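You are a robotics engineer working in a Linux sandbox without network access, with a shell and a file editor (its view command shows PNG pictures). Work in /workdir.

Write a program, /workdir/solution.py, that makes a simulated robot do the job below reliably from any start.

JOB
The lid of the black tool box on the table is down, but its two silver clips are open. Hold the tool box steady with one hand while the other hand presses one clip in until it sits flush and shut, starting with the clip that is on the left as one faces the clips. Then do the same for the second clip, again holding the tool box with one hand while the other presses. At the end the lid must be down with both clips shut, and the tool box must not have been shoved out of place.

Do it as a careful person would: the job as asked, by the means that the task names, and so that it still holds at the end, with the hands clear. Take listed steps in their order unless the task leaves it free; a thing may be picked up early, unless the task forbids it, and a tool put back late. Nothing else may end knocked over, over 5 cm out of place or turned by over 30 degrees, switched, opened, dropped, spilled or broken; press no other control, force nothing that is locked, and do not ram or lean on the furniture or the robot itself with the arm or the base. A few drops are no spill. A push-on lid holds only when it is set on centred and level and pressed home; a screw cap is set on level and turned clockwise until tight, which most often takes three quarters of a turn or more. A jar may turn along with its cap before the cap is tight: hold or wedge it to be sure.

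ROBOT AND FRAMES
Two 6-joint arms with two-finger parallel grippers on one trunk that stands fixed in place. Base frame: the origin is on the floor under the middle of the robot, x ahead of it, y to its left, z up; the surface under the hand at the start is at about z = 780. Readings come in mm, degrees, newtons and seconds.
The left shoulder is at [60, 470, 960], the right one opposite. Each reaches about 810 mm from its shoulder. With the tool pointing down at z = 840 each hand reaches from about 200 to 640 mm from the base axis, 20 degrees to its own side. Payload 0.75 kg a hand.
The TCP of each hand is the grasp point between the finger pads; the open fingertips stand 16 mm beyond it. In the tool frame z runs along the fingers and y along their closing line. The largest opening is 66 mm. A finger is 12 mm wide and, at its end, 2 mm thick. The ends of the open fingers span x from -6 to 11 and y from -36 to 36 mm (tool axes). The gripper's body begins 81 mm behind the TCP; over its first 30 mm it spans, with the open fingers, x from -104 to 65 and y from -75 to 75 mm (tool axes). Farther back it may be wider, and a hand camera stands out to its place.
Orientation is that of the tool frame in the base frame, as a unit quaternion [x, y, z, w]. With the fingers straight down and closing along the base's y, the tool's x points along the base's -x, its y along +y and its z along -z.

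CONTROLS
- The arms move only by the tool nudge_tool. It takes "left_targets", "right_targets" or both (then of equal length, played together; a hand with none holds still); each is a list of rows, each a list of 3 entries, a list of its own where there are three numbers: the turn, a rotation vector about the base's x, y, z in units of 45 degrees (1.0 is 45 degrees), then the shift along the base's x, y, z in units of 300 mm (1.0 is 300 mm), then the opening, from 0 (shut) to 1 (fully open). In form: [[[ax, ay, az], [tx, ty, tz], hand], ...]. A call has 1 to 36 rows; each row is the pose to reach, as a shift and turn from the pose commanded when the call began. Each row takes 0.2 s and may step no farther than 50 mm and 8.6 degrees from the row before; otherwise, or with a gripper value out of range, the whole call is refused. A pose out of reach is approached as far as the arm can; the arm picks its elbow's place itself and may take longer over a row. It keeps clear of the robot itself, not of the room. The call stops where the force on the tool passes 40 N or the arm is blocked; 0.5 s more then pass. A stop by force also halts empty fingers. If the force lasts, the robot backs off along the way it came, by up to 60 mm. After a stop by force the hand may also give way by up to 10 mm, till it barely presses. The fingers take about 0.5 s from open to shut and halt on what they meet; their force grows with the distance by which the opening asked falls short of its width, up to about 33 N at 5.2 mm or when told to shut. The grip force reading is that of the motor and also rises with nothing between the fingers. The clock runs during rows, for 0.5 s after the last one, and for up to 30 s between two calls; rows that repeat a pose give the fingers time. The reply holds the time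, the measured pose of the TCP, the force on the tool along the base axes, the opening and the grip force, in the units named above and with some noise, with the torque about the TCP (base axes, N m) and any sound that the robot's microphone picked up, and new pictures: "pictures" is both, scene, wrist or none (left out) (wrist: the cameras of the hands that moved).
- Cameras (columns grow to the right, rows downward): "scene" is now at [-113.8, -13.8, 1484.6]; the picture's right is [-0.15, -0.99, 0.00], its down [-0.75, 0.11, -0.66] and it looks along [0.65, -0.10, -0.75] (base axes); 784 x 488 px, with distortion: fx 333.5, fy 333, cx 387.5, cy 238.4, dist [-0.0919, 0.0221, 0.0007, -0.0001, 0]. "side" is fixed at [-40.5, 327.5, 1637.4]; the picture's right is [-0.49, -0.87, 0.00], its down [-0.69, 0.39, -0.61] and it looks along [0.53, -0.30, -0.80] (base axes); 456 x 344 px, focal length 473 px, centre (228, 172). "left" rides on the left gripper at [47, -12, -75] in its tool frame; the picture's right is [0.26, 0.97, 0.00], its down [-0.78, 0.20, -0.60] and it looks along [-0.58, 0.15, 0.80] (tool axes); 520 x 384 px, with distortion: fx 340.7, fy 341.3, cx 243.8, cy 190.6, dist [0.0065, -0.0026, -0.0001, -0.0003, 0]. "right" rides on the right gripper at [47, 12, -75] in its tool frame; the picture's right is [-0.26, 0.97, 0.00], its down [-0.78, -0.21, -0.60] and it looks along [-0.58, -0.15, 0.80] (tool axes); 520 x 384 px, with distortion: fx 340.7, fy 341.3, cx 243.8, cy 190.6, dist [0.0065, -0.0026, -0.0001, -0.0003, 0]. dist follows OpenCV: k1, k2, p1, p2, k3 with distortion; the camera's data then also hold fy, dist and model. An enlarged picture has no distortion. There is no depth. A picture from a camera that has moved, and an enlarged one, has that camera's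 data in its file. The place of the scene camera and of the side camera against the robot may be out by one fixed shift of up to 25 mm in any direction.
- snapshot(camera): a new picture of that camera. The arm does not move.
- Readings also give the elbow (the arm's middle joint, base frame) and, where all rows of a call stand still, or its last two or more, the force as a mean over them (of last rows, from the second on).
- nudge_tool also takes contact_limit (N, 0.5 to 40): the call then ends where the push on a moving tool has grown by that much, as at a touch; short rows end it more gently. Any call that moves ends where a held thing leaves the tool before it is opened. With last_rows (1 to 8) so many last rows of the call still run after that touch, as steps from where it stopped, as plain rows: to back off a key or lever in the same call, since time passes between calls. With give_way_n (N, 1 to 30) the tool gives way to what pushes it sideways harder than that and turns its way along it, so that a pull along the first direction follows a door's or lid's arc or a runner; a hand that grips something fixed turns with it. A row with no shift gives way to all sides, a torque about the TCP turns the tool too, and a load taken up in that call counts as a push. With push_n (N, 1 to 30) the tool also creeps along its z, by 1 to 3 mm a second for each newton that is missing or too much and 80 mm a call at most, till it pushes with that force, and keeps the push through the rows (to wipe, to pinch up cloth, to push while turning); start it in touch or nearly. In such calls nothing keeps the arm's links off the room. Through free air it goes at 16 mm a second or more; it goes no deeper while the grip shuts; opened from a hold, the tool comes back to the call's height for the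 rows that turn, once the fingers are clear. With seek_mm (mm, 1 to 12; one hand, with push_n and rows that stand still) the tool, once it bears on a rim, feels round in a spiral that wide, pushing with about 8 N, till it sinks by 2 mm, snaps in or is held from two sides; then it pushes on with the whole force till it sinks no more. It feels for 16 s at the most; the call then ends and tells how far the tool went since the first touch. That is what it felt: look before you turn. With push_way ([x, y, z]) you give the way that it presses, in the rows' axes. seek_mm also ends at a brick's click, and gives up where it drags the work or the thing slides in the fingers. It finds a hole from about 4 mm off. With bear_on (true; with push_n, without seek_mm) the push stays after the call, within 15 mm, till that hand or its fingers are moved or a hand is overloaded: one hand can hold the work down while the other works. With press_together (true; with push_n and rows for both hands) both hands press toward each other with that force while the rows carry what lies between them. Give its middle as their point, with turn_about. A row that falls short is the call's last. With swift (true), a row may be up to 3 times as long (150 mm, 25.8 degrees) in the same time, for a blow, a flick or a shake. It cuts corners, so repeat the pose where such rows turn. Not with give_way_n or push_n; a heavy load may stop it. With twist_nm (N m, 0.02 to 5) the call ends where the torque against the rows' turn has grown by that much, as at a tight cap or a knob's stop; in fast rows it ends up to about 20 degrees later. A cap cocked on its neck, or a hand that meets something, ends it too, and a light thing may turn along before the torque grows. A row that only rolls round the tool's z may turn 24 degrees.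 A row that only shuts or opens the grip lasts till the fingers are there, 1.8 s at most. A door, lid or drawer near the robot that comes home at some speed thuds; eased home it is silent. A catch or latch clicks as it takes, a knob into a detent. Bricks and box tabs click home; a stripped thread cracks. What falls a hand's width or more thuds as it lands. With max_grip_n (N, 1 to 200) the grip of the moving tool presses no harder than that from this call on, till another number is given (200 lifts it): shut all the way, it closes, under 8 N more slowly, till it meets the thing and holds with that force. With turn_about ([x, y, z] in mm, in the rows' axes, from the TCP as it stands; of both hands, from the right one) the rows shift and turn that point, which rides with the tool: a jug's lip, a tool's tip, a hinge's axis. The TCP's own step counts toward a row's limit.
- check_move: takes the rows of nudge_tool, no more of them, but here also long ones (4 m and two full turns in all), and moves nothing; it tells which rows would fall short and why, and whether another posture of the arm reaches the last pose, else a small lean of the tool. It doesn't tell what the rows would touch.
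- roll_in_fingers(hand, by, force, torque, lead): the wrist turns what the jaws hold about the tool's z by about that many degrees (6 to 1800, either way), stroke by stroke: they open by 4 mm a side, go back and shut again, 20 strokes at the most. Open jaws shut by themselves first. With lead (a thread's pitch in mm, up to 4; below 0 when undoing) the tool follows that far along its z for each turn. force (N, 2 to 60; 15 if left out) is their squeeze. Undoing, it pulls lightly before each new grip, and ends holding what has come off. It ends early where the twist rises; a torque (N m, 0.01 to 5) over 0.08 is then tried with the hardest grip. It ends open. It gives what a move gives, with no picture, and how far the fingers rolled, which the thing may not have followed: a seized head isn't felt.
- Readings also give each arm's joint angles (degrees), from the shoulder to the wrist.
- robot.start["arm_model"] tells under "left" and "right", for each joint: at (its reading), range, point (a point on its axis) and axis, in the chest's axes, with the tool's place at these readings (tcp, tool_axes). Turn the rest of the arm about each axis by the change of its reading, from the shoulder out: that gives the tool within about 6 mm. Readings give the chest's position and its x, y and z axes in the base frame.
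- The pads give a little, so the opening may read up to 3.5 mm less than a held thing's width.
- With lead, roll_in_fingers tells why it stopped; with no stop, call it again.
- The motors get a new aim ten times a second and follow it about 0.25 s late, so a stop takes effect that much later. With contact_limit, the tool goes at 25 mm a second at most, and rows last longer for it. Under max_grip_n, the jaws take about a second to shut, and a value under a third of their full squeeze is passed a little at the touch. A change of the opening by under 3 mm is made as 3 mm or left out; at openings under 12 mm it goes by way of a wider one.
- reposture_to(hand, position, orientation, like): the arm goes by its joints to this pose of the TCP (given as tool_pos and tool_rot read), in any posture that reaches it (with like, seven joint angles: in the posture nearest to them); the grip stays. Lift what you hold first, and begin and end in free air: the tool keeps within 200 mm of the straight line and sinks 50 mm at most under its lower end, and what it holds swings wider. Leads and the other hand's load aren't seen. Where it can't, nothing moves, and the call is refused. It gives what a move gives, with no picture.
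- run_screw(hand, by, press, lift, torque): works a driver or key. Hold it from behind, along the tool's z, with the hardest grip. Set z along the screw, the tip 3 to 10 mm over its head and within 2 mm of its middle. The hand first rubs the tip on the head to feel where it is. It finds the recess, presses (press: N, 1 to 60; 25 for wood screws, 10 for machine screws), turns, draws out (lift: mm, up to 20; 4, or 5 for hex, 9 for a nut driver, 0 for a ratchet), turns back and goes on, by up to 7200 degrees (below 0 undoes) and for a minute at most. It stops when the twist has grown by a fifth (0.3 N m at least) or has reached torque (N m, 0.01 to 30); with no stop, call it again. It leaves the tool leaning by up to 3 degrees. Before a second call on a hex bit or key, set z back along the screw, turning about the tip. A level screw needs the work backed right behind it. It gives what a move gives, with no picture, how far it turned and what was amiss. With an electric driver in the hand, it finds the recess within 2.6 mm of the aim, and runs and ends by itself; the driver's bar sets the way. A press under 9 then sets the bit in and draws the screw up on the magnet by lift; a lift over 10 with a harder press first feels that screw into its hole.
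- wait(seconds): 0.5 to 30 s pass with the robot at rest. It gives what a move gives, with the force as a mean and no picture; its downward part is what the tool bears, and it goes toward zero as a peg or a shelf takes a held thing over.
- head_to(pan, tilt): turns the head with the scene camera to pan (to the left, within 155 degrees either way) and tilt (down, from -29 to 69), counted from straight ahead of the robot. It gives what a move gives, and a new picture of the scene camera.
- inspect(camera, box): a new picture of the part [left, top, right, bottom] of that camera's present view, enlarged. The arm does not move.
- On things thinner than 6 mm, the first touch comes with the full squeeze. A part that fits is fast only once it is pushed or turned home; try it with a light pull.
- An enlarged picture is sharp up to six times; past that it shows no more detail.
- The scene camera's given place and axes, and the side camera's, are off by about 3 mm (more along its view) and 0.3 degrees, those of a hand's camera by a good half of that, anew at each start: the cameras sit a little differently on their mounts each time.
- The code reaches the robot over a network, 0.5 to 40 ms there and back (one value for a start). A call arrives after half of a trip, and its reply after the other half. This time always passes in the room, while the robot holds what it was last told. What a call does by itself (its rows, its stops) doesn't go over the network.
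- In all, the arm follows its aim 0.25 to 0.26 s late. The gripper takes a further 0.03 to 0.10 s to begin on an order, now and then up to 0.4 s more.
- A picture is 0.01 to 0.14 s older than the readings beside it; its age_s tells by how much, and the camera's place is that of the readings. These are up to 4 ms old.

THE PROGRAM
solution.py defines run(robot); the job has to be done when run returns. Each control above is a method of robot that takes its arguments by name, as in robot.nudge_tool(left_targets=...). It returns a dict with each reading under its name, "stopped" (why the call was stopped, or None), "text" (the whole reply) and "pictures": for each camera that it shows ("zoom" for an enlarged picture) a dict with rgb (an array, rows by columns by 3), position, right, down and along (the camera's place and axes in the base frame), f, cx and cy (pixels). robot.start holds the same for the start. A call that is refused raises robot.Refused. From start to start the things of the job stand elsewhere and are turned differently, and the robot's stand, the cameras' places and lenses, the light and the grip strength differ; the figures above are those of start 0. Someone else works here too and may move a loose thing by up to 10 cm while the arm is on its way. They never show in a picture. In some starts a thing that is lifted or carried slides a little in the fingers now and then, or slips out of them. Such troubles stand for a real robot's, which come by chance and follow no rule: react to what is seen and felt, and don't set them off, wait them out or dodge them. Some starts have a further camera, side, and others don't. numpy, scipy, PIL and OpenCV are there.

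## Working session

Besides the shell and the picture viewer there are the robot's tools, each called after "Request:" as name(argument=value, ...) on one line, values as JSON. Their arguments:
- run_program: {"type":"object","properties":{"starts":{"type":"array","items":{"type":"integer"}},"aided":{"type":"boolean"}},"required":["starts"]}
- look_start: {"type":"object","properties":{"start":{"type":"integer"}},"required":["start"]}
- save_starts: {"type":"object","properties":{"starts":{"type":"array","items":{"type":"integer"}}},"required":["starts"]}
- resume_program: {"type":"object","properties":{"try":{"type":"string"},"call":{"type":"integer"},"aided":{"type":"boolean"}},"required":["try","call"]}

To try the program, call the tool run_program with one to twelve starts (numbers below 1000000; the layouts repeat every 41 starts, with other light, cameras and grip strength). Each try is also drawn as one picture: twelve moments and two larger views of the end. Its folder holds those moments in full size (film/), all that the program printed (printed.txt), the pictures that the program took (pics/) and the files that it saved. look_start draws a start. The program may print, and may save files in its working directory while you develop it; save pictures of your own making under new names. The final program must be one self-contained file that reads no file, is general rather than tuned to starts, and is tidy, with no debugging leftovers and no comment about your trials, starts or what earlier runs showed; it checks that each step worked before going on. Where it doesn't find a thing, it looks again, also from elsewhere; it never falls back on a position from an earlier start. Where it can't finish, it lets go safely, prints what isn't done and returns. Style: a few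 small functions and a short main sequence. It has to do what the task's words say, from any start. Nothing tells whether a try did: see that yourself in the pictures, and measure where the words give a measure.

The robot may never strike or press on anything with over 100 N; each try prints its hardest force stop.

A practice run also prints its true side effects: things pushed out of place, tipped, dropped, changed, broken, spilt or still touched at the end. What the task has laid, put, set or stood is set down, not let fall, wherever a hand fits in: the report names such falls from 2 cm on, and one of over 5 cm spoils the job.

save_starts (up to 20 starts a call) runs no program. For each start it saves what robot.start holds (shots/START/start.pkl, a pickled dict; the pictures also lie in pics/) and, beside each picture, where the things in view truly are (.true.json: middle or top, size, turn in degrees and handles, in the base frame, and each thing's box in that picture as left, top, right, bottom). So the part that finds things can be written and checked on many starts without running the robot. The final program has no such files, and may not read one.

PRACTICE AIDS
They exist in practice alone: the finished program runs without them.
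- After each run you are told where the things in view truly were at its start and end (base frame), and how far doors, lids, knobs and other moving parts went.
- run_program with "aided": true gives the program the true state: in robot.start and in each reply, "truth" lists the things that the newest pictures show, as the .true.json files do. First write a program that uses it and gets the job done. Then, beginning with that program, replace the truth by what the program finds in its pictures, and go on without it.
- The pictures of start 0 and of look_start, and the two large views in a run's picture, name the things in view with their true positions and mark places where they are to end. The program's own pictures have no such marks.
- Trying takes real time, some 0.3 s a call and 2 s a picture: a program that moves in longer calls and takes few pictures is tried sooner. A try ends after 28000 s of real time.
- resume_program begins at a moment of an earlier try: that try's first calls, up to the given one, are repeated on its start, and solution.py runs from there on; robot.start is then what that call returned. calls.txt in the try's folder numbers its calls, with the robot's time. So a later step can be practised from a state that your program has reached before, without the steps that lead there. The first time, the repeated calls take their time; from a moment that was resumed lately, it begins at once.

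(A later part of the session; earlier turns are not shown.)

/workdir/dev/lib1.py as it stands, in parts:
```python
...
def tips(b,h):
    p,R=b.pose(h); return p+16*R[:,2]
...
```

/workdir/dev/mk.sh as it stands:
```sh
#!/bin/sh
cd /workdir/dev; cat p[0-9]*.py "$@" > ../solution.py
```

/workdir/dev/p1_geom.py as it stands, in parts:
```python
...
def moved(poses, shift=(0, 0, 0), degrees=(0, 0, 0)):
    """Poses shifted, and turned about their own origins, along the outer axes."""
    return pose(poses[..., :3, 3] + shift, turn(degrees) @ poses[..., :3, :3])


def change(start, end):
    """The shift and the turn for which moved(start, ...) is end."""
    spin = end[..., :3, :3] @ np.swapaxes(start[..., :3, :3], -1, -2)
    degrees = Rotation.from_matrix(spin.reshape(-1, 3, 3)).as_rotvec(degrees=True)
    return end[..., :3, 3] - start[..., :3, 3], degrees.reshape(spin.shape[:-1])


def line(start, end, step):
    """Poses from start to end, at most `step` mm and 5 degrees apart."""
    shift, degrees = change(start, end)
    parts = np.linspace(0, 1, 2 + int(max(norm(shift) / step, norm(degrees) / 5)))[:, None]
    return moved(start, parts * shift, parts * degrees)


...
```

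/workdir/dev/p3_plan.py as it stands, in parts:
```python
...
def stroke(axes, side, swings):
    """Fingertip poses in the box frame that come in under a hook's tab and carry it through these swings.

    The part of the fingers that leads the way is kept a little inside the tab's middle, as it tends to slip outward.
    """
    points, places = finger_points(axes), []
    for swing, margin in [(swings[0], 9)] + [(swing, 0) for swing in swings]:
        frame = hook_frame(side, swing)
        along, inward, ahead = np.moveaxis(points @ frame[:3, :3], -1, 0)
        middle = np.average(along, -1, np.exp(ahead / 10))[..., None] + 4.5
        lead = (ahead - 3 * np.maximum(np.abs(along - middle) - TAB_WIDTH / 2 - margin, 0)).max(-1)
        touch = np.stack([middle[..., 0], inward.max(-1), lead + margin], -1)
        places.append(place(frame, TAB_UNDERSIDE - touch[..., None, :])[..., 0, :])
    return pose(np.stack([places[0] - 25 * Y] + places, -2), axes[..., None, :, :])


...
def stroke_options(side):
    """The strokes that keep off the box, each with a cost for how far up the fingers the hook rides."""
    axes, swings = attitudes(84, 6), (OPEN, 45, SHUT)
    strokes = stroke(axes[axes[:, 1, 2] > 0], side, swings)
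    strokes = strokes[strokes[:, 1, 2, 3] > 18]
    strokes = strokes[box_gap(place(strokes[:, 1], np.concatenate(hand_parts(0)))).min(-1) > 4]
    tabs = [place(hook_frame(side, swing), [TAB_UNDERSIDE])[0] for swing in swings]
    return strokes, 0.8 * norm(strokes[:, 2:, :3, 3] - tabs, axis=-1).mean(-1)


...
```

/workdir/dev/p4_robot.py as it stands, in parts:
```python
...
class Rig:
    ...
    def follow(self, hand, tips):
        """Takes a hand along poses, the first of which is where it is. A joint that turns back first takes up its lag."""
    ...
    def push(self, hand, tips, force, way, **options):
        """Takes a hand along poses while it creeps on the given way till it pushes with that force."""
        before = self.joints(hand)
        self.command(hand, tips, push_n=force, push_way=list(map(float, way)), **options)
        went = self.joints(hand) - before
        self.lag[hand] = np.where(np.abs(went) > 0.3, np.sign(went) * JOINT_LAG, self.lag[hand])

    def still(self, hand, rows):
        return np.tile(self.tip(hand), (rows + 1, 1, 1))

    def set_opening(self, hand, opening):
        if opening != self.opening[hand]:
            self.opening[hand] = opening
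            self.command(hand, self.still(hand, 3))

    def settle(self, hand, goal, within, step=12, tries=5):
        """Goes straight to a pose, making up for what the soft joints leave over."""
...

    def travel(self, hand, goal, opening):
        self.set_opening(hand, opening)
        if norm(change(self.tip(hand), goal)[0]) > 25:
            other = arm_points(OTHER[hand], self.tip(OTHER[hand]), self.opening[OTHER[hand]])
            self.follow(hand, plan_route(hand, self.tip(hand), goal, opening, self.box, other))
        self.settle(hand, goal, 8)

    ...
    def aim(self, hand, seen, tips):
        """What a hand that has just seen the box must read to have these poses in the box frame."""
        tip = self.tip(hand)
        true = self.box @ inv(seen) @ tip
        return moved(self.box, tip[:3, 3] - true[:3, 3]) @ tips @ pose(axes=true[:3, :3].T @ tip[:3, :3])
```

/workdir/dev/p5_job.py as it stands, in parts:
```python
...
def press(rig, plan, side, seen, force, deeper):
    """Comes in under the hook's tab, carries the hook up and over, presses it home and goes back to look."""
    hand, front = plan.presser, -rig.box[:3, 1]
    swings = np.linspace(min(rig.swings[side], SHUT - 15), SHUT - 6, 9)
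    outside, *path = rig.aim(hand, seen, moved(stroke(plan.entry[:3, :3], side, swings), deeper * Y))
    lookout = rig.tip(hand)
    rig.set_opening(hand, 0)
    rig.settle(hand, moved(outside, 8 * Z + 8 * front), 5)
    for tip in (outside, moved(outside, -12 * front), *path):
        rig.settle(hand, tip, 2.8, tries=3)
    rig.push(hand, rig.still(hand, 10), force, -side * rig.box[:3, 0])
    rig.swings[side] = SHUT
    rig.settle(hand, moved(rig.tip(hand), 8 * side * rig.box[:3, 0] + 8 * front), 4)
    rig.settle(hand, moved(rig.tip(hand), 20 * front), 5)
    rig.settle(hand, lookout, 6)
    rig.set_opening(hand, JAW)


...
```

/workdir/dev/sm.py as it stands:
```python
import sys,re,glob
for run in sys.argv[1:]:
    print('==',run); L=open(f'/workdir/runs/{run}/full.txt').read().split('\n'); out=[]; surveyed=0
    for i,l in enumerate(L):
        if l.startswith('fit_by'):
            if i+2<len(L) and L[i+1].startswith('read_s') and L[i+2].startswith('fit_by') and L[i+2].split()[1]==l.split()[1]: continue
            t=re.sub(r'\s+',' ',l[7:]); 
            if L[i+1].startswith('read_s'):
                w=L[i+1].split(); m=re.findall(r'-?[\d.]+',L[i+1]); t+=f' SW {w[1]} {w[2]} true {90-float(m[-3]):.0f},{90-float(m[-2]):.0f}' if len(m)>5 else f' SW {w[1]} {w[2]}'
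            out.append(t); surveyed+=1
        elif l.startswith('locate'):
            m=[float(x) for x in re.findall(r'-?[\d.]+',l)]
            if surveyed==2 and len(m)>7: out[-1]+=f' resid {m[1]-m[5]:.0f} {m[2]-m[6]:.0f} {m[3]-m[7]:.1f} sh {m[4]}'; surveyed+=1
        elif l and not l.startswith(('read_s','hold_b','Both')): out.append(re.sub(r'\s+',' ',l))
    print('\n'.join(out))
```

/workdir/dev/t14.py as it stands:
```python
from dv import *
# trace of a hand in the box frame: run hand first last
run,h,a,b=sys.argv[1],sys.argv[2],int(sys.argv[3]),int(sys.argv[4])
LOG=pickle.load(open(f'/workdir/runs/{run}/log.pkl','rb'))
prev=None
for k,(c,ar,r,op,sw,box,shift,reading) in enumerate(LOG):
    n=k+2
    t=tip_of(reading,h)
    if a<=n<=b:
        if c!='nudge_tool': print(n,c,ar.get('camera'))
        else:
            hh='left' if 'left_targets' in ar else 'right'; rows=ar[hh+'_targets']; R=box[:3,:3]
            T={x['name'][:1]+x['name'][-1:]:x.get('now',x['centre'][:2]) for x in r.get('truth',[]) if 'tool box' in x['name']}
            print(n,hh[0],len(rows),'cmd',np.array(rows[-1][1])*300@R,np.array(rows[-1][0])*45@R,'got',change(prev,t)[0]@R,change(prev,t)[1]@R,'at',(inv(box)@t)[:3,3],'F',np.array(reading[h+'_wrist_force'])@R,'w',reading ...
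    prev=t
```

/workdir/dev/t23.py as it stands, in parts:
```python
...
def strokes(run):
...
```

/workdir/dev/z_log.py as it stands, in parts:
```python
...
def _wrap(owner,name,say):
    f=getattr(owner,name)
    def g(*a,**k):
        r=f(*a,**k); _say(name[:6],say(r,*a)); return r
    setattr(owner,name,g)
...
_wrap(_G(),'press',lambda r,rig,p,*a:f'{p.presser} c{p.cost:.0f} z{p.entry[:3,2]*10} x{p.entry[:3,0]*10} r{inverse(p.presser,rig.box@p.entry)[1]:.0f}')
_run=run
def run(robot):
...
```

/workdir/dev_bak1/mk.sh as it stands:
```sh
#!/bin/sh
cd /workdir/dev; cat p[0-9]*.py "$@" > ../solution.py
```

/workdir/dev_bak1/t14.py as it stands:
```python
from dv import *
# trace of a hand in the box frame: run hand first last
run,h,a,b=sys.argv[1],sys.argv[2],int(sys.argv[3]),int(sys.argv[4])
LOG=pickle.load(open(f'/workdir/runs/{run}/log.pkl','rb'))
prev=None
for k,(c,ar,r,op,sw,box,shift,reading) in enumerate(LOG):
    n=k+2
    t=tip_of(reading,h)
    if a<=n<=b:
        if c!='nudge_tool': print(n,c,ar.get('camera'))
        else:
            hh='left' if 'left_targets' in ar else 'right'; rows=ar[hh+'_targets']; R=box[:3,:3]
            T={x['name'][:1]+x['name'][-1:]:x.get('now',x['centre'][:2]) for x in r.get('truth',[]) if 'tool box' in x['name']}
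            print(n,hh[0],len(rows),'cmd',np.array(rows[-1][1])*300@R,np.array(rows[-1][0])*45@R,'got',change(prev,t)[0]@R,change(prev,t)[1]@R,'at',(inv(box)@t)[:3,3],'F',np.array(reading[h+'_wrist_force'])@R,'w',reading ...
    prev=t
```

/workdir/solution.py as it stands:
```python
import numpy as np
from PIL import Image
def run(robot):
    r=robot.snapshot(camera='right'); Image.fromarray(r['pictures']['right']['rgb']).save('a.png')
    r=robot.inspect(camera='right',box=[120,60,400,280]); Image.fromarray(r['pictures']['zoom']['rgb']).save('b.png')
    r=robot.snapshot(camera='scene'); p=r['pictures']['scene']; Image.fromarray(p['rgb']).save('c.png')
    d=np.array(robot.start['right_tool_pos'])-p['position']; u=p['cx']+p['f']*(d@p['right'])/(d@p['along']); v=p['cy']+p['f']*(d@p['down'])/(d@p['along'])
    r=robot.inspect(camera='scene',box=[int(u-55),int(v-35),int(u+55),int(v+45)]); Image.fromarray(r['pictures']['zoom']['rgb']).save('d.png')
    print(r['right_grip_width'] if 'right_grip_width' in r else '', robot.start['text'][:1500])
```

```bash
cd /workdir/dev; cp -r /workdir/dev /workdir/dev_bak2; python - <<'E'
import re
s=open('p3_plan.py').read()
s=s.replace("np.exp(ahead / 10))[..., None] + 4.5","np.exp(ahead / 3))[..., None] + 3.8")
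s=s.replace('''    """The strokes that keep off the box, each with a cost for how far up the fingers the hook rides."""''','''    """The strokes that keep off the box; they cost more where the hook rides high on the fingers or may slip off."""''')
s=s.replace('''    return strokes, 0.8 * norm(strokes[:, 2:, :3, 3] - tabs, axis=-1).mean(-1)''','''    outward = np.maximum(side * strokes[:, 0, 0, 2] - 0.25, 0)
    return strokes, 0.8 * norm(strokes[:, 2:, :3, 3] - tabs, axis=-1).mean(-1) + 30 * outward''')
open('p3_plan.py','w').write(s)
E
python t14.py 017_start26 right 40 50; python t14.py 017_start24 right 92 103;python t14.py 017_start26 right 160 176
```

```text
40 r 2 cmd [ 4.2  1.  14.7] [ 0.2 -1.   0.2] got [0.6 1.5 9.6] [-0.2 -0.5  0.2] at [-133.  -137.5   97.9] F [-2.8 -1.6 -8.7] w 0.0  [37.0, 90.0]
41 r 1 cmd [ 4.7 -4.3  8.2] [ 0.2  0.3 -0.3] got [0.9 1.8 9.9] [0.5 0.2 0.4] at [-132.1 -135.7  107.8] F [-2.8  0.6 -9.1] w 0.0  [29.6, 90.0]
42 r 2 cmd [ -0.6  -4.  -23.8] [-0.9  2.1 -0.4] got [ 0.3 -0.9  1. ] [-0.1 -0.   0.1] at [-131.8 -136.6  108.8] F [-11.5  -1.6   1.7] w 0.0  [29.5, 90.0]
43 r 1 cmd [ 1.8 -2.3 -2.6] [-0.2  0.1 -0.5] got [ 0.1 -0.1  0. ] [ 0.1 -0.2  0.1] at [-131.8 -136.7  108.9] F [-8.1  0.2  4.4] w 0.0  [29.5, 90.0]
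44 r 1 cmd [ 6.5 -2.1  5. ] [-0.2  0.2 -0.5] got [ 7.8 -4.4  5.7] [-0.4  0.2 -0.9] at [-124.  -141.1  114.6] F [-19.5  -4.9   2. ] w 0.0  [18.1, 90.0]
45 r 1 cmd [5.1 2.1 5. ] [0.1 0.1 0.4] got [ 7.2 -1.8  3.6] [-0.3  0.1 -0.4] at [-116.8 -142.9  118.2] F [-23.2  -6.    3. ] w 0.0  [8.5, 90.0]
46 r 1 cmd [-3.6  6.7  1.3] [ 0.4 -0.   1.1] got [0.2 1.2 1. ] [ 0.3 -0.   0.8] at [-116.6 -141.6  119.1] F [-22.6  -8.3   3.4] w 0.0  [7.2, 90.0]
47 r 2 cmd [-3.9  2.2 17.8] [ 0.5 -1.2 -0. ] got [-6.7  7.9 -2.7] [0.2 0.8 0.6] at [-123.2 -133.8  116.4] F [24.5  5.7 -4.8] w 0.0  [7.1, 90.0]
48 r 10 cmd [0. 0. 0.] [0. 0. 0.] got [13.7  1.5 20.1] [ 0.1 -1.6  1. ] at [-109.5 -132.3  136.6] F [-0.3 -3.1  2.6] w 8.7 P7 [-0.0, 90.0]
49 r 3 cmd [0. 0. 0.] [0. 0. 0.] got [ 1.6 -3.5  3.8] [-0.  -0.1 -0.3] at [-107.9 -135.8  140.4] F [-8.  -5.1  1. ] w 41.4  [0.0, 90.0]
50 r 24 cmd [-279.1 -326.7  244.4] [-46.4   7.5  -6.5] got [-272.7 -331.   243.4] [-45.5   6.9  -5. ] at [-380.6 -466.8  383.8] F [12.4 -0.6  9.3] w 41.7  [0.0, 90.0]
92 r 1 cmd [ 4.7 -1.3  5.2] [-0.1  0.2 -0.1] got [3.1 1.2 3.2] [ 0.1  0.7 -0.1] at [ 173.9 -114.2   82.7] F [-24.4  -8.5   5.1] w 0.0  [0.2, 47.6]
93 r 2 cmd [ 4.2 -1.5 26.8] [ 0.5 -2.4 -0.1] got [ 0.  -0.   0.2] [-0.7 -0.3  0.6] at [ 173.9 -114.2   82.9] F [-17.7  -5.3  -5.3] w 0.0  [0.2, 47.0]
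94 r 2 cmd [-1.6 -3.5 -4. ] [ 0.3  0.6 -0.6] got [ 0.4 -0.2  0.7] [ 0.7  0.2 -0.4] at [ 174.3 -114.4   83.6] F [22.3  8.6 -9.9] w 0.0  [0.2, 45.7]
95 r 2 cmd [ 7.7 -1.3 12.2] [ 0.1 -1.1 -0.2] got [ 7.8 -7.2  6.8] [ 0.2 -0.4 -1. ] at [ 182.1 -121.6   90.4] F [-3.  -0.9 -8.6] w 0.0  [0.2, 45.6]
96 r 1 cmd [-4.4  8.1 -0.2] [-0.4  0.1  1.1] got [-0.2  0.5  0.5] [-0.9 -0.1  0.5] at [ 181.9 -121.1   90.9] F [-6.1 -3.  -7.4] w 0.0  [0.2, 45.5]
97 r 2 cmd [ -9.    2.2 -30.7] [-0.4  2.9  0.3] got [-4.9  4.1 -3.9] [0.6 0.4 0.1] at [ 177. -117.   87.] F [10.   1.8  1.1] w 0.0  [0.2, 44.1]
98 r 2 cmd [10.4 -1.9 14.7] [ 0.1 -1.  -0.1] got [ 4.8 -0.6  9. ] [-0.5 -0.2  0.6] at [ 181.8 -117.6   96. ] F [-26.2 -10.6   2.4] w 0.0  [0.2, 26.3]
99 r 2 cmd [-2.4  3.9 28.3] [ 0.8 -1.2 -0.1] got [-0.3 -0.1 -0.4] [ 0.   1.1 -0.4] at [ 181.4 -117.7   95.6] F [  7.1  -1.2 -11. ] w 0.0  [0.2, 25.9]
100 r 1 cmd [0.3 1.1 9.3] [ 0.3 -1.1  0. ] got [0.3 0.1 0.3] [-0.3 -0.5  0.2] at [ 181.8 -117.6   95.9] F [ 21.5   1.8 -15.8] w 0.0  [0.2, 25.7]
101 r 1 cmd [-0.  1.  9.] [ 0.6 -0.6 -0.2] got [0.4 0.6 1.6] [ 0.3 -0.  -0.3] at [ 182.2 -117.1   97.5] F [ 13.6  -0.1 -18.6] w 0.0  [0.2, 22.8]
102 r 2 cmd [-3.6  0.4 16.8] [ 0.3 -0.5  0.1] got [0.2 0.5 0.7] [0.2 0.1 0. ] at [ 182.3 -116.5   98.2] F [4.4 0.9 0.1] w 9.9  [0.2, 20.0]
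103 r 3 cmd [0. 0. 0.] [0. 0. 0.] got [ 0.5 -1.7 -0.8] [-0.3 -0.  -0.1] at [ 182.8 -118.2   97.4] F [-4.2 -1.5  0.5] w 41.9  [0.2, 20.0]
160 r 1 cmd [3.4 0.7 5.1] [ 0.4 -0.1 -0.2] got [1.6 0.7 3.7] [ 0.3 -0.2  0. ] at [ 180.3 -111.8   84.5] F [-15.9 -15.6   2.7] w 0.0  [0.4, 47.0]
161 r 2 cmd [ 5.1  1.8 36.3] [ 1.4 -1.4 -0.2] got [ 7.4  0.9 15.2] [ 0.6 -0.3 -0.4] at [ 187.7 -110.9   99.7] F [-2.1 -2.7 -8.3] w 0.0  [0.4, 35.1]
162 r 2 cmd [ -8.7  -0.  -11.6] [-1.1  1.   0.5] got [-3.8 -1.1 -3.7] [-0.5  0.3  0. ] at [ 183.8 -112.    96. ] F [21.  17.8 -9.9] w 0.0  [0.4, 34.3]
163 r 2 cmd [ 1.3  1.7 12.7] [ 0.5 -0.5  0.2] got [-0.1  0.6  0.5] [-0.5  0.4  0.1] at [ 183.7 -111.4   96.6] F [-2.9 -2.3 -8.2] w 0.0  [0.4, 32.1]
164 r 2 cmd [-2.  -2.  -0.3] [-0.1  0.3  0.1] got [-1.5  0.   9. ] [ 0.4 -0.2 -0. ] at [ 182.2 -111.4  105.6] F [ 10.5  10.3 -10.2] w 0.0  [0.4, 23.8]
165 r 2 cmd [  3.3  -2.9 -23.7] [-0.9  0.8 -0.2] got [ 1.7 -0.1  2.9] [ 0.4 -0.7 -0. ] at [ 183.9 -111.5  108.4] F [-16.8 -14.3   6. ] w 0.0  [0.4, 23.5]
166 r 2 cmd [-5.9  2.  23.5] [ 0.5 -0.4  0.4] got [-2.5 -0.5 -1.6] [-0.4  0.9  0.3] at [ 181.4 -112.1  106.9] F [ 21.6  18.7 -10.3] w 0.0  [0.4, 22.9]
167 r 1 cmd [-0.3  0.3  4.3] [ 0.  -0.3 -0.2] got [-1.2 -0.5  3.1] [-0.2 -0.1 -0. ] at [ 180.1 -112.6  109.9] F [ 20.8  18.5 -10.6] w 0.0  [0.4, 19.8]
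168 r 1 cmd [-3.4  0.8  9.5] [ 0.2 -0.2 -0.2] got [-3.6  1.4 12.1] [ 0.1 -0.4 -0.1] at [ 176.6 -111.1  122. ] F [21.9 17.8 -8.9] w 0.0  [0.4, 11.1]
169 r 1 cmd [-6.2 -0.6  4.9] [ 0.   0.2 -0.1] got [-5.2 -0.2  5.3] [ 0.  -0.1  0. ] at [ 171.4 -111.3  127.3] F [20.8 18.5 -9.1] w 0.0  [0.4, 4.0]
170 r 10 cmd [0. 0. 0.] [0. 0. 0.] got [-8.9 -7.2  2.2] [-0.   0.5 -1.4] at [ 162.5 -118.5  129.5] F [24.4 16.9 -8.6] w 0.0 P7 [0.4, -0.0]
171 r 2 cmd [ 11.3 -10.  -20. ] [-0.9  1.  -0.3] got [-0.4 -0.5  1.5] [ 0.7 -0.7  0.4] at [ 162.1 -119.   131. ] F [7.6 8.2 1.1] w 0.0  [0.4, -0.0]
172 r 1 cmd [ 8.3 -7.5 -1.3] [-0.7  0.7 -0.4] got [ 4.5 -7.9 -6.4] [-1.5  1.4  0.2] at [ 166.6 -126.9  124.6] F [-11.3 -11.6   1.4] w 0.0  [0.4, 0.0]
173 r 1 cmd [3.6 0.4 4.6] [ 0.8 -0.7 -0.6] got [3.2 0.4 5.1] [ 0.7 -0.7 -0.4] at [ 169.9 -126.6  129.7] F [-10.5 -11.5   3.1] w 0.0  [0.4, 0.0]
174 r 3 cmd [ -1.  -20.9  19.4] [ 0.9 -1.  -0. ] got [  2.3 -19.6   2.4] [ 0.1 -0.3 -0.3] at [ 172.1 -146.2  132.1] F [17.6 18.2 -7.8] w 0.0  [0.4, 0.0]
175 r 8 cmd [-66.2 -41.6 -46.6] [-0.4  0.8 -1.2] got [-65.4 -44.6 -39.6] [-0.5  0.4 -1.2] at [ 106.7 -190.8   92.5] F [13.2 12.1 -8.8] w 0.0  [0.5, 0.0]
176 r 2 cmd [  2.3   1.1 -24.8] [-0.8  1.4 -0.3] got [ 0.2  0.3 -5.5] [ 0.4  0.3 -0.3] at [ 106.9 -190.5   87. ] F [-10.4  -9.    6.8] w 0.0  [0.5, 0.0]
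```

```bash
cd /workdir/dev; python - <<'E'
s=open('p4_robot.py').read()
s=s.replace('''    def travel(self, hand, goal, opening):''','''    def sweep(self, hand, tips):
        """Goes through poses in short steps, never back to one that it has passed. Tells whether it got through."""
        for before, tip in zip(tips, tips[1:]):
            way = change(before, tip)[0]
            for tries_left in range(3, -1, -1):
                behind = change(self.tip(hand), tip)[0] @ way / norm(way)
                if behind < (2.5 if tries_left else 6):
                    break
                if not tries_left:
                    return False
                self.follow(hand, line(self.tip(hand), tip, 12))
        return True

    def travel(self, hand, goal, opening):''')
open('p4_robot.py','w').write(s)
s=open('p5_job.py').read()
old=s[s.index("    hand, front = plan.presser"):s.index("    rig.settle(hand, moved(rig.tip(hand), 20 * front), 5)")]
new='''    hand, front, home = plan.presser, -rig.box[:3, 1], -side * rig.box[:3, 0]
    swings = np.linspace(min(rig.swings[side], SHUT - 15), SHUT - 6, 9)
    outside, *path = rig.aim(hand, seen, moved(stroke(plan.entry[:3, :3], side, swings), deeper * Y))
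    lookout = rig.tip(hand)
    rig.set_opening(hand, 0)
    rig.settle(hand, moved(outside, 8 * Z + 8 * front), 5)
    for tip in (outside, moved(outside, -12 * front), path[0]):
        rig.settle(hand, tip, 2.8, tries=3)
    if rig.sweep(hand, path):
        behind = change(rig.tip(hand), path[-1])[0] @ home
        rig.follow(hand, line(rig.tip(hand), moved(path[-1], (3 - behind) * home), 12))
        rig.push(hand, rig.still(hand, 10), force, home)
        rig.swings[side] = SHUT
    rig.settle(hand, moved(rig.tip(hand), 8 * (front - home)), 4)
'''
s=s.replace(old,new)
open('p5_job.py','w').write(s)
s=open('z_log.py').read()
s=s.replace("_run=run","_wrap(Rig,'sweep',lambda r,rig,h,t:f'#{rig.n} {r} {change(t[-1],rig.tip(h))[0]@rig.box[:3,:3]}')\n_run=run")
open('z_log.py','w').write(s)
E
./mk.sh z_log.py; python -c "import ast;ast.parse(open('../solution.py').read())"
```

```text
(no output)
```

Request:
run_program(starts=[65,67,64,2,16,21,25,44,49,51,41,46], aided=true)

```text
start 65: the program ran to its end; ended at 194 s after 113 calls; force stops 0; side effects: none; picture: runs/020_start65/film.png
truly, at the start (base frame, mm): tool box middle [484.0, 4.0, 842.0], turned 1.0 degrees; left tool box hook middle [354.0, -113.0, 870.0], turned to 90.0 degrees (shut 0.0, open 90.0); right tool box hook middle [618.0, -109.0, 870.0], turned to 90.0 degrees (shut 0.0, open 90.0); tool box lid middle [484.0, -1.0, 946.0], turned to -0.0 degrees (shut 0.0, open 105.0)
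truly, at the end (base frame, mm): tool box middle [486.0, 4.0, 842.0], turned 1.0 degrees; left tool box hook middle [370.0, -114.0, 900.0], turned to 0.3 degrees (shut 0.0, open 90.0); right tool box hook middle [607.0, -108.0, 900.0], turned to 0.1 degrees (shut 0.0, open 90.0)
truly, parts that move: left tool box hook turns from 0 (shut) to 90 (open) degrees: 90 at the start, -0 to 90 on the way, 0.3 at the end; right tool box hook turns from 0 (shut) to 90 (open) degrees: 90 at the start, -0 to 90 on the way, 0.1 at the end; tool box lid turns from 0 (shut) to 105 (open) degrees: -0 at the start, -0 to -0 on the way, -0 at the end
Both clips are shut and the box is in its place.

start 67: the program ran to its end; ended at 326 s after 223 calls; force stops 0; side effects: none; picture: runs/020_start67/film.png
truly, at the start (base frame, mm): tool box middle [491.0, 233.0, 842.0], turned 26.0 degrees; left tool box hook middle [424.0, 72.0, 870.0], turned to 90.0 degrees (shut 0.0, open 90.0); right tool box hook middle [661.0, 188.0, 870.0], turned to 90.0 degrees (shut 0.0, open 90.0); tool box lid middle [494.0, 228.0, 946.0], turned to -0.0 degrees (shut 0.0, open 105.0)
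truly, at the end (base frame, mm): tool box middle [492.0, 229.0, 842.0], turned 25.0 degrees; left tool box hook middle [432.0, 74.0, 900.0], turned to 0.6 degrees (shut 0.0, open 90.0); right tool box hook middle [648.0, 173.0, 900.0], turned to 0.2 degrees (shut 0.0, open 90.0); swing handle middle [596.0, -560.0, 1167.0], turned to 38.0 degrees (shut 0.0, open 50.0); tool box lid middle [494.0, 224.0, 946.0], turned to -0.0 degrees (shut 0.0, open 105.0)
truly, parts that move: left tool box hook turns from 0 (shut) to 90 (open) degrees: 90 at the start, -0 to 90 on the way, 0.6 at the end; right tool box hook turns from 0 (shut) to 90 (open) degrees: 90 at the start, -0 to 90 on the way, 0.2 at the end; tool box lid turns from 0 (shut) to 105 (open) degrees: -0 at the start, -0 to -0 on the way, -0 at the end; swing handle turns from 0 (shut) to 50 (open) degrees: 38 at the start, 38 to 38 on the way, 38 at the end
Both clips are shut and the box is in its place.

start 64: the program ran to its end; ended at 358 s after 223 calls; force stops 1, the hardest at 40 N; side effects: none; picture: runs/020_start64/film.png
truly, at the start (base frame, mm): tool box middle [428.0, -54.0, 842.0], turned 144.0 degrees; left tool box hook middle [602.0, -38.0, 870.0], turned to 90.0 degrees (shut 0.0, open 90.0); right tool box hook middle [389.0, 117.0, 870.0], turned to 90.0 degrees (shut 0.0, open 90.0); tool box lid middle [431.0, -50.0, 946.0], turned to -0.0 degrees (shut 0.0, open 105.0)
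truly, at the end (base frame, mm): tool box middle [430.0, -51.0, 842.0], turned 146.0 degrees; left tool box hook middle [592.0, -22.0, 900.0], turned to 0.5 degrees (shut 0.0, open 90.0); right tool box hook middle [396.0, 111.0, 900.0], turned to 0.2 degrees (shut 0.0, open 90.0)
truly, parts that move: left tool box hook turns from 0 (shut) to 90 (open) degrees: 90 at the start, -0 to 90 on the way, 0.5 at the end; right tool box hook turns from 0 (shut) to 90 (open) degrees: 90 at the start, -0 to 90 on the way, 0.2 at the end; tool box lid turns from 0 (shut) to 105 (open) degrees: -0 at the start, -0 to -0 on the way, -0 at the end
  STOP 92 stopped in row 8 (left hand): the force on the tool passed its limit at 40 N (the readings are from after the stop); the
shutting the left clip: the left hand was held up (stopped in row 8 (left hand): the force on the tool passed its limit at 40 N (the readings are from after the stop); the commanded pose is now the measured one)
Both clips are shut and the box is in its place.

start 2: the program ran to its end; ended at 187 s after 110 calls; force stops 0; side effects: none; picture: runs/020_start2/film.png
truly, at the start (base frame, mm): tool box middle [437.0, -31.0, 842.0], turned 177.0 degrees; left tool box hook middle [574.0, 77.0, 870.0], turned to 90.0 degrees (shut 0.0, open 90.0); right tool box hook middle [310.0, 89.0, 870.0], turned to 90.0 degrees (shut 0.0, open 90.0); tool box lid middle [437.0, -26.0, 946.0], turned to -0.0 degrees (shut 0.0, open 105.0)
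truly, at the end (base frame, mm): tool box middle [437.0, -30.0, 842.0], turned 177.0 degrees; left tool box hook middle [561.0, 79.0, 900.0], turned to 0.3 degrees (shut 0.0, open 90.0); right tool box hook middle [324.0, 90.0, 900.0], turned to 0.1 degrees (shut 0.0, open 90.0)
truly, parts that move: left tool box hook turns from 0 (shut) to 90 (open) degrees: 90 at the start, -0 to 90 on the way, 0.3 at the end; right tool box hook turns from 0 (shut) to 90 (open) degrees: 90 at the start, -0 to 90 on the way, 0.1 at the end; tool box lid turns from 0 (shut) to 105 (open) degrees: -0 at the start, -0 to -0 on the way, -0 at the end
Both clips are shut and the box is in its place.

start 16: the program ran to its end; ended at 238 s after 145 calls; force stops 0; side effects: none; picture: runs/020_start16/film.png
truly, at the start (base frame, mm): tool box middle [446.0, 37.0, 842.0], turned -31.0 degrees; left tool box hook middle [274.0, 5.0, 870.0], turned to 90.0 degrees (shut 0.0, open 90.0); right tool box hook middle [501.0, -129.0, 870.0], turned to 90.0 degrees (shut 0.0, open 90.0); tool box lid middle [443.0, 32.0, 946.0], turned to -0.0 degrees (shut 0.0, open 105.0)
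truly, at the end (base frame, mm): tool box middle [446.0, 34.0, 842.0], turned -30.0 degrees; left tool box hook middle [286.0, -7.0, 900.0], turned to 0.4 degrees (shut 0.0, open 90.0); right tool box hook middle [491.0, -125.0, 900.0], turned to 0.1 degrees (shut 0.0, open 90.0)
truly, parts that move: left tool box hook turns from 0 (shut) to 90 (open) degrees: 90 at the start, -0 to 90 on the way, 0.4 at the end; right tool box hook turns from 0 (shut) to 90 (open) degrees: 90 at the start, -0 to 90 on the way, 0.1 at the end; tool box lid turns from 0 (shut) to 105 (open) degrees: -0 at the start, -0 to -0 on the way, -0 at the end
Both clips are shut and the box is in its place.

start 21: the program ran to its end; ended at 499 s after 254 calls; force stops 1, the hardest at 40 N; side effects: none; picture: runs/020_start21/film.png
truly, at the start (base frame, mm): tool box middle [435.0, -105.0, 842.0], turned -160.0 degrees; left tool box hook middle [520.0, 48.0, 870.0], turned to 90.0 degrees (shut 0.0, open 90.0); right tool box hook middle [272.0, -42.0, 870.0], turned to 90.0 degrees (shut 0.0, open 90.0); tool box lid middle [433.0, -100.0, 946.0], turned to -0.0 degrees (shut 0.0, open 105.0)
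truly, at the end (base frame, mm): tool box middle [436.0, -103.0, 842.0], turned -160.0 degrees; left tool box hook middle [508.0, 46.0, 900.0], turned to 1.2 degrees (shut 0.0, open 90.0); right tool box hook middle [273.0, -41.0, 870.0], turned to 90.0 degrees (shut 0.0, open 90.0)
truly, parts that move: left tool box hook turns from 0 (shut) to 90 (open) degrees: 90 at the start, -0 to 90 on the way, 1.2 at the end; right tool box hook turns from 0 (shut) to 90 (open) degrees: 90 at the start, 90 to 90 on the way, 90 at the end; tool box lid turns from 0 (shut) to 105 (open) degrees: -0 at the start, -0 to -0 on the way, -0 at the end
  STOP 51 stopped in row 6 (left hand): the force on the tool passed its limit at 40 N (the readings are from after the stop); the
shutting the left clip: the left hand was held up (stopped in row 6 (left hand): the force on the tool passed its limit at 40 N (the readings are from after the stop); the commanded pose is now the measured one)
shutting the right clip: the left hand does not get to its place
shutting the right clip: the left hand does not get to its place
shutting the right clip: the left hand does not get to its place
shutting the right clip: the left hand does not get to its place
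shutting the right clip: the left hand does not get to its place
Not done: shutting the right clip

start 25: the program ran to its end; ended at 179 s after 107 calls; force stops 0; side effects: none; picture: runs/020_start25/film.png
truly, at the start (base frame, mm): tool box middle [479.0, 118.0, 842.0], turned -13.0 degrees; left tool box hook middle [324.0, 37.0, 870.0], turned to 90.0 degrees (shut 0.0, open 90.0); right tool box hook middle [580.0, -24.0, 870.0], turned to 90.0 degrees (shut 0.0, open 90.0); tool box lid middle [478.0, 113.0, 946.0], turned to -0.0 degrees (shut 0.0, open 105.0)
truly, at the end (base frame, mm): tool box middle [480.0, 118.0, 842.0], turned -13.0 degrees; left tool box hook middle [338.0, 33.0, 900.0], turned to 0.3 degrees (shut 0.0, open 90.0); right tool box hook middle [569.0, -21.0, 900.0], turned to 0.1 degrees (shut 0.0, open 90.0)
truly, parts that move: left tool box hook turns from 0 (shut) to 90 (open) degrees: 90 at the start, -0 to 90 on the way, 0.3 at the end; right tool box hook turns from 0 (shut) to 90 (open) degrees: 90 at the start, -0 to 90 on the way, 0.1 at the end; tool box lid turns from 0 (shut) to 105 (open) degrees: -0 at the start, -0 to -0 on the way, -0 at the end
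Both clips are shut and the box is in its place.

start 44: the program ran to its end; ended at 419 s after 308 calls; force stops 0; side effects: none; picture: runs/020_start44/film.png
truly, at the start (base frame, mm): tool box middle [453.0, -44.0, 842.0], turned 106.0 degrees; left tool box hook middle [600.0, -139.0, 870.0], turned to 90.0 degrees (shut 0.0, open 90.0); right tool box hook middle [527.0, 115.0, 870.0], turned to 90.0 degrees (shut 0.0, open 90.0); tool box lid middle [458.0, -43.0, 946.0], turned to -0.0 degrees (shut 0.0, open 105.0)
truly, at the end (base frame, mm): tool box middle [453.0, -44.0, 842.0], turned 107.0 degrees; left tool box hook middle [597.0, -124.0, 900.0], turned to 0.7 degrees (shut 0.0, open 90.0); right tool box hook middle [529.0, 103.0, 900.0], turned to 0.2 degrees (shut 0.0, open 90.0)
truly, parts that move: left tool box hook turns from 0 (shut) to 90 (open) degrees: 90 at the start, -0 to 90 on the way, 0.7 at the end; right tool box hook turns from 0 (shut) to 90 (open) degrees: 90 at the start, -0 to 90 on the way, 0.2 at the end; tool box lid turns from 0 (shut) to 105 (open) degrees: -0 at the start, -0 to -0 on the way, -0 at the end
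Both clips are shut and the box is in its place.

start 49: the program ran to its end; ended at 392 s after 280 calls; force stops 0; side effects: none; picture: runs/020_start49/film.png
truly, at the start (base frame, mm): tool box middle [408.0, 153.0, 842.0], turned 72.0 degrees; left tool box hook middle [477.0, -8.0, 870.0], turned to 90.0 degrees (shut 0.0, open 90.0); right tool box hook middle [558.0, 243.0, 870.0], turned to 90.0 degrees (shut 0.0, open 90.0); tool box lid middle [413.0, 151.0, 946.0], turned to -0.0 degrees (shut 0.0, open 105.0)
truly, at the end (base frame, mm): tool box middle [407.0, 150.0, 842.0], turned 73.0 degrees; left tool box hook middle [483.0, 4.0, 900.0], turned to 0.7 degrees (shut 0.0, open 90.0); right tool box hook middle [551.0, 231.0, 900.0], turned to 0.2 degrees (shut 0.0, open 90.0); swing handle middle [596.0, -560.0, 1167.0], turned to 38.0 degrees (shut 0.0, open 50.0); tool box lid middle [412.0, 149.0, 946.0], turned to -0.0 degrees (shut 0.0, open 105.0)
truly, parts that move: left tool box hook turns from 0 (shut) to 90 (open) degrees: 90 at the start, -0 to 90 on the way, 0.7 at the end; right tool box hook turns from 0 (shut) to 90 (open) degrees: 90 at the start, -0 to 90 on the way, 0.2 at the end; tool box lid turns from 0 (shut) to 105 (open) degrees: -0 at the start, -0 to -0 on the way, -0 at the end; swing handle turns from 0 (shut) to 50 (open) degrees: 38 at the start, 38 to 38 on the way, 38 at the end
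Both clips are shut and the box is in its place.

start 51: the program ran to its end; ended at 323 s after 220 calls; force stops 0; side effects: none; picture: runs/020_start51/film.png
truly, at the start (base frame, mm): tool box middle [447.0, 287.0, 842.0], turned 25.0 degrees; left tool box hook middle [377.0, 127.0, 870.0], turned to 90.0 degrees (shut 0.0, open 90.0); right tool box hook middle [615.0, 240.0, 870.0], turned to 90.0 degrees (shut 0.0, open 90.0); tool box lid middle [449.0, 282.0, 946.0], turned to -0.0 degrees (shut 0.0, open 105.0)
truly, at the end (base frame, mm): tool box middle [449.0, 280.0, 842.0], turned 25.0 degrees; left tool box hook middle [392.0, 125.0, 900.0], turned to 0.6 degrees (shut 0.0, open 90.0); right tool box hook middle [606.0, 227.0, 900.0], turned to 0.2 degrees (shut 0.0, open 90.0); tool box lid middle [452.0, 275.0, 946.0], turned to -0.0 degrees (shut 0.0, open 105.0); swing handle middle [646.0, -510.0, 1167.0], turned to 38.0 degrees (shut 0.0, open 50.0)
truly, parts that move: left tool box hook turns from 0 (shut) to 90 (open) degrees: 90 at the start, -0 to 90 on the way, 0.6 at the end; right tool box hook turns from 0 (shut) to 90 (open) degrees: 90 at the start, -0 to 90 on the way, 0.2 at the end; tool box lid turns from 0 (shut) to 105 (open) degrees: -0 at the start, -0 to -0 on the way, -0 at the end; swing handle turns from 0 (shut) to 50 (open) degrees: 38 at the start, 38 to 38 on the way, 38 at the end
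Both clips are shut and the box is in its place.

start 41: the program ran to its end; ended at 187 s after 113 calls; force stops 0; side effects: none; picture: runs/020_start41/film.png
truly, at the start (base frame, mm): tool box middle [452.0, 33.0, 842.0], turned 170.0 degrees; left tool box hook middle [602.0, 125.0, 870.0], turned to 90.0 degrees (shut 0.0, open 90.0); right tool box hook middle [341.0, 169.0, 870.0], turned to 90.0 degrees (shut 0.0, open 90.0); tool box lid middle [453.0, 39.0, 946.0], turned to -0.0 degrees (shut 0.0, open 105.0)
truly, at the end (base frame, mm): tool box middle [453.0, 35.0, 842.0], turned 171.0 degrees; left tool box hook middle [589.0, 129.0, 900.0], turned to 0.3 degrees (shut 0.0, open 90.0); right tool box hook middle [355.0, 168.0, 900.0], turned to 0.1 degrees (shut 0.0, open 90.0)
truly, parts that move: left tool box hook turns from 0 (shut) to 90 (open) degrees: 90 at the start, -0 to 90 on the way, 0.3 at the end; right tool box hook turns from 0 (shut) to 90 (open) degrees: 90 at the start, -0 to 90 on the way, 0.1 at the end; tool box lid turns from 0 (shut) to 105 (open) degrees: -0 at the start, -0 to -0 on the way, -0 at the end
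Both clips are shut and the box is in its place.

start 46: the program ran to its end; ended at 190 s after 106 calls; force stops 0; side effects: none; picture: runs/020_start46/film.png
truly, at the start (base frame, mm): tool box middle [461.0, -72.0, 842.0], turned -176.0 degrees; left tool box hook middle [585.0, 51.0, 870.0], turned to 90.0 degrees (shut 0.0, open 90.0); right tool box hook middle [322.0, 34.0, 870.0], turned to 90.0 degrees (shut 0.0, open 90.0); tool box lid middle [461.0, -67.0, 946.0], turned to -0.0 degrees (shut 0.0, open 105.0)
truly, at the end (base frame, mm): tool box middle [462.0, -72.0, 842.0], turned -176.0 degrees; left tool box hook middle [573.0, 50.0, 900.0], turned to 0.3 degrees (shut 0.0, open 90.0); right tool box hook middle [337.0, 36.0, 900.0], turned to 0.1 degrees (shut 0.0, open 90.0)
truly, parts that move: left tool box hook turns from 0 (shut) to 90 (open) degrees: 90 at the start, -0 to 90 on the way, 0.3 at the end; right tool box hook turns from 0 (shut) to 90 (open) degrees: 90 at the start, -0 to 90 on the way, 0.1 at the end; tool box lid turns from 0 (shut) to 105 (open) degrees: -0 at the start, -0 to -0 on the way, -0 at the end
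Both clips are shut and the box is in its place.
```

```bash
cd /workdir/dev; python sm.py 020_start21 020_start64 | cut -c1-170; python t14.py 020_start21 left 42 52 | cut -c1-200; grep -h sweep ../runs/020_*/full.txt | tr -s ' ' | tr '\n' ';'
```

```text
== 020_start21
#14 right 0.60 [-4.6 17.5 2.2] [ 4. 1.9 -1.6]
#15 right 0.60 [0.1 1.1 2.9] [ 3.7 1.9 -1.6] resid -8 6 -0.1 sh 0.64
#30 left 0.67 [-23.1 -17.9 -21.7] [ 6.9 -1.9 -6.1] SW 0.0 0.72 true 0,0
sweep #49 True [-3.6 -2.8 -4.7]
 STOP 51 stopped in row 6 (left hand): the force on the tool passed its limit at 40 N (the readings are from after the stop); the
shutting the left clip: the left hand was held up (stopped in row 6 (left hand): the force on the tool passed its limit at 40 N (the readings are from after the stop); th
#72 left 0.35 [-20.7 18.2 7.8] [-0. -4.7 -3. ] SW 0.0 0.38 true 90,0
sweep #87 True [-0.6 0.4 0. ]
press left c27 z[ 1.8 9. -4.1] x[ 2.6 -4.4 -8.6] r465
#94 left 0.54 [-25.4 -24.9 -21.9] [ 6.3 -1.6 -5.7] SW 91.5 0.61 true 90,0
#114 left 0.62 [-33.9 -8.4 -17.5] [ 3.8 -3.5 -5.7] SW -3.0 0.46 true 90,0
shutting the right clip: the left hand does not get to its place
#145 left 0.58 [-36. -5.8 -18. ] [ 4. -2.9 -3.7] SW -6.0 0.45 true 90,0
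shutting the right clip: the left hand does not get to its place
#174 left 0.58 [-35. -8.1 -17.8] [ 3.7 -3.2 -4.1] SW -6.0 0.45 true 89,0
shutting the right clip: the left hand does not get to its place
#206 left 0.57 [-34.3 -5.5 -18.5] [ 3.9 -3.1 -4.5] SW 10.5 0.45 true 89,0
shutting the right clip: the left hand does not get to its place
#238 left 0.51 [-31.9 -16.5 -15.1] [ 6.3 -2.8 -4.2] SW -4.5 0.41 true 89,0
shutting the right clip: the left hand does not get to its place
Not done: shutting the right clip
== 020_start64
#12 right 0.64 [-6.6 10.3 -0.6] [-1.8 -0.6 0.5]
#13 right 0.64 [-0.9 0.8 -0.4] [-1.9 -0.6 0.3] resid 4 1 0.5 sh 0.5
plan_s [431.2 -31.9 165.5] [ 0. 20. 21.]
#21 left 0.67 [-1. 6.5 -0.4] [ 0.7 0.9 -0.7]
take_h left [-6.8 2. -7. ] [4.5 5.5 0.7] 10.9
#71 left 0.56 [2.6 0.5 2.5] [-1.2 0.1 -1.7] SW 0.0 0.59 true 0,0
sweep #90 True [-0.8 -0.5 1.8]
 STOP 92 stopped in row 8 (left hand): the force on the tool passed its limit at 40 N (the readings are from after the stop); the
shutting the left clip: the left hand was held up (stopped in row 8 (left hand): the force on the tool passed its limit at 40 N (the readings are from after the stop); th
#115 left 0.57 [1.6 2. 3.8] [-0.9 0.9 -1.1] SW 90.0 0.58 true 90,0
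#138 left 0.60 [ 3.5 -1.5 4.3] [-0.7 0. -0.5] SW 0.0 0.64 true 90,0
sweep #154 True [ 0.8 -0. -0.3]
press left c35 z[-1. 8.6 -5. ] x[8.3 3.5 4.3] r343
#162 left 0.58 [ 4.3 -0.8 3.8] [-0.9 0.3 -0.6] SW 90.0 0.58 true 90,90
#177 left 0.70 [-2.7 6.3 -0.9] [ 0.6 0.6 -0.3]
take_h left [-6.8 1. -7.2] [2.1 4.9 0. ] 10.5
42 l 2 cmd [ 0.3 -3.5 -0.5] [-0.5 -0.4  0.6] got [-7.2  0.9 10.7] [ 0.7 -0.3  1.5] at [-122.4 -101.9   59.3] F [-10.1  12.2  -9.9] w 0.0  [52.8, 90.0]
43 l 2 cmd [-1.   1.7 15.7] [ 0.   0.9 -1. ] got [-1.1 -0.2 11.3] [-0.4  0.5 -0.4] at [-123.5 -102.1   70.6] F [-0.   0.5 -8.9] w 0.0  [40.3, 90.0]
44 l 2 cmd [ 8.4 -2.4  5.3] [-0.8 -0.7 -0.9] got [ 2.8 -0.6 10.7] [-0.1 -0.1 -0.7] at [-120.6 -102.7   81.2] F [-13.2  14.8  -9.4] w 0.0  [27.9, 90.0]
45 l 1 cmd [ 3.6 -0.5 10.2] [-0.  -0.   0.1] got [3.1 0.8 9.4] [-0.1  0.1 -0. ] at [-117.5 -102.    90.6] F [-15.   16.6  -9.5] w 0.0  [12.5, 90.0]
46 l 1 cmd [ 3.1 -1.2  8.9] [ 0.1 -0.1  0.1] got [ 3.3 -1.5  9.3] [ 0.1 -0.1  0.1] at [-114.2 -103.5   99.9] F [-15.5  18.1  -9.5] w 0.0  [-0.0, 90.0]
47 l 1 cmd [4.1 0.3 6.2] [ 0.  -0.   0.1] got [ 0.5 -2.5  1.2] [-0.4 -0.1  0.2] at [-113.7 -105.9  101.1] F [-18.8  19.1 -11.9] w 0.0  [-0.0, 90.0]
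48 l 1 cmd [3.6 2.7 4.9] [ 0.5  0.1 -0.2] got [ 0.  -0.2  0.3] [-0.  -0.1  0.1] at [-113.7 -106.1  101.4] F [-20.6  16.2 -13.1] w 0.0  [-0.0, 90.0]
49 l 1 cmd [3.6 2.9 4.6] [ 0.5  0.1 -0.3] got [-0.   0.1 -0. ] [-0.  -0.1  0.2] at [-113.7 -106.   101.4] F [-21.5  14.1 -16.4] w 0.0  [-0.0, 90.0]
50 l 2 cmd [0.7 5.5 9.4] [ 1.1  0.7 -0.5] got [0.  0.1 0.2] [ 0.1  0.6 -0.3] at [-113.7 -106.   101.6] F [ -3.5  -7.4 -17.9] w 0.0  [-0.0, 90.0]
51 l 10 cmd [0. 0. 0.] [0. 0. 0.] got [-0.9 -1.  -0.8] [-0.1 -0.1  1.1] at [-114.6 -106.9  100.8] F [ 6.1 -6.8  0.4] w 0.0 P7 [0.0, 90.0]
52 l 5 cmd [ -9.8 -41.4  18.6] [-0.6 -0.6  0.3] got [ -9.1 -38.3   8.2] [-0.9 -1.6  0.1] at [-123.7 -145.3  109. ] F [-13.   14.7  -7. ] w 0.0  [0.0, 90.0]
sweep #51 True [ 1.1 -1.8 -3.4];sweep #99 True [-0.1 -1. -0.5];sweep #46 True [-0.9 0.1 0.8];sweep #93 True [ 0.7 -0.2 -1.1];sweep #49 True [-3.6 -2.8 -4.7];sweep #87 True [-0.6 0.4 0. ];sweep #49 False [-4.5 -0.5 -4.7];sweep #89 True [-1.8 0.6 0.5];sweep #47 True [-1.3 -0. 0.1];sweep #95 True [-0.8 -0.2 0.3];sweep #96 True [-0.6 -0.5 1.1];sweep #251 True [ 0.2 -1.8 3.4];sweep #47 True [0.8 2.6 1.8];sweep #91 True [1.2 1. 1. ];sweep #75 True [-1.9 -0.2 -0.2];sweep #205 True [ 3.1 -0.8 -0.5];sweep #45 True [0.4 0.5 1.6];sweep #145 True [-0.2 0.1 -0.3];sweep #90 True [-0.8 -0.5 1.8];sweep #154 True [ 0.8 -0. -0.3];sweep #47 True [ 1. -0.4 -0.8];sweep #95 True [ 0.3 -0.8 -1. ];sweep #46 True [-2.5 1.6 3.5];sweep #148 True [-1.4 1. 2. ];
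```

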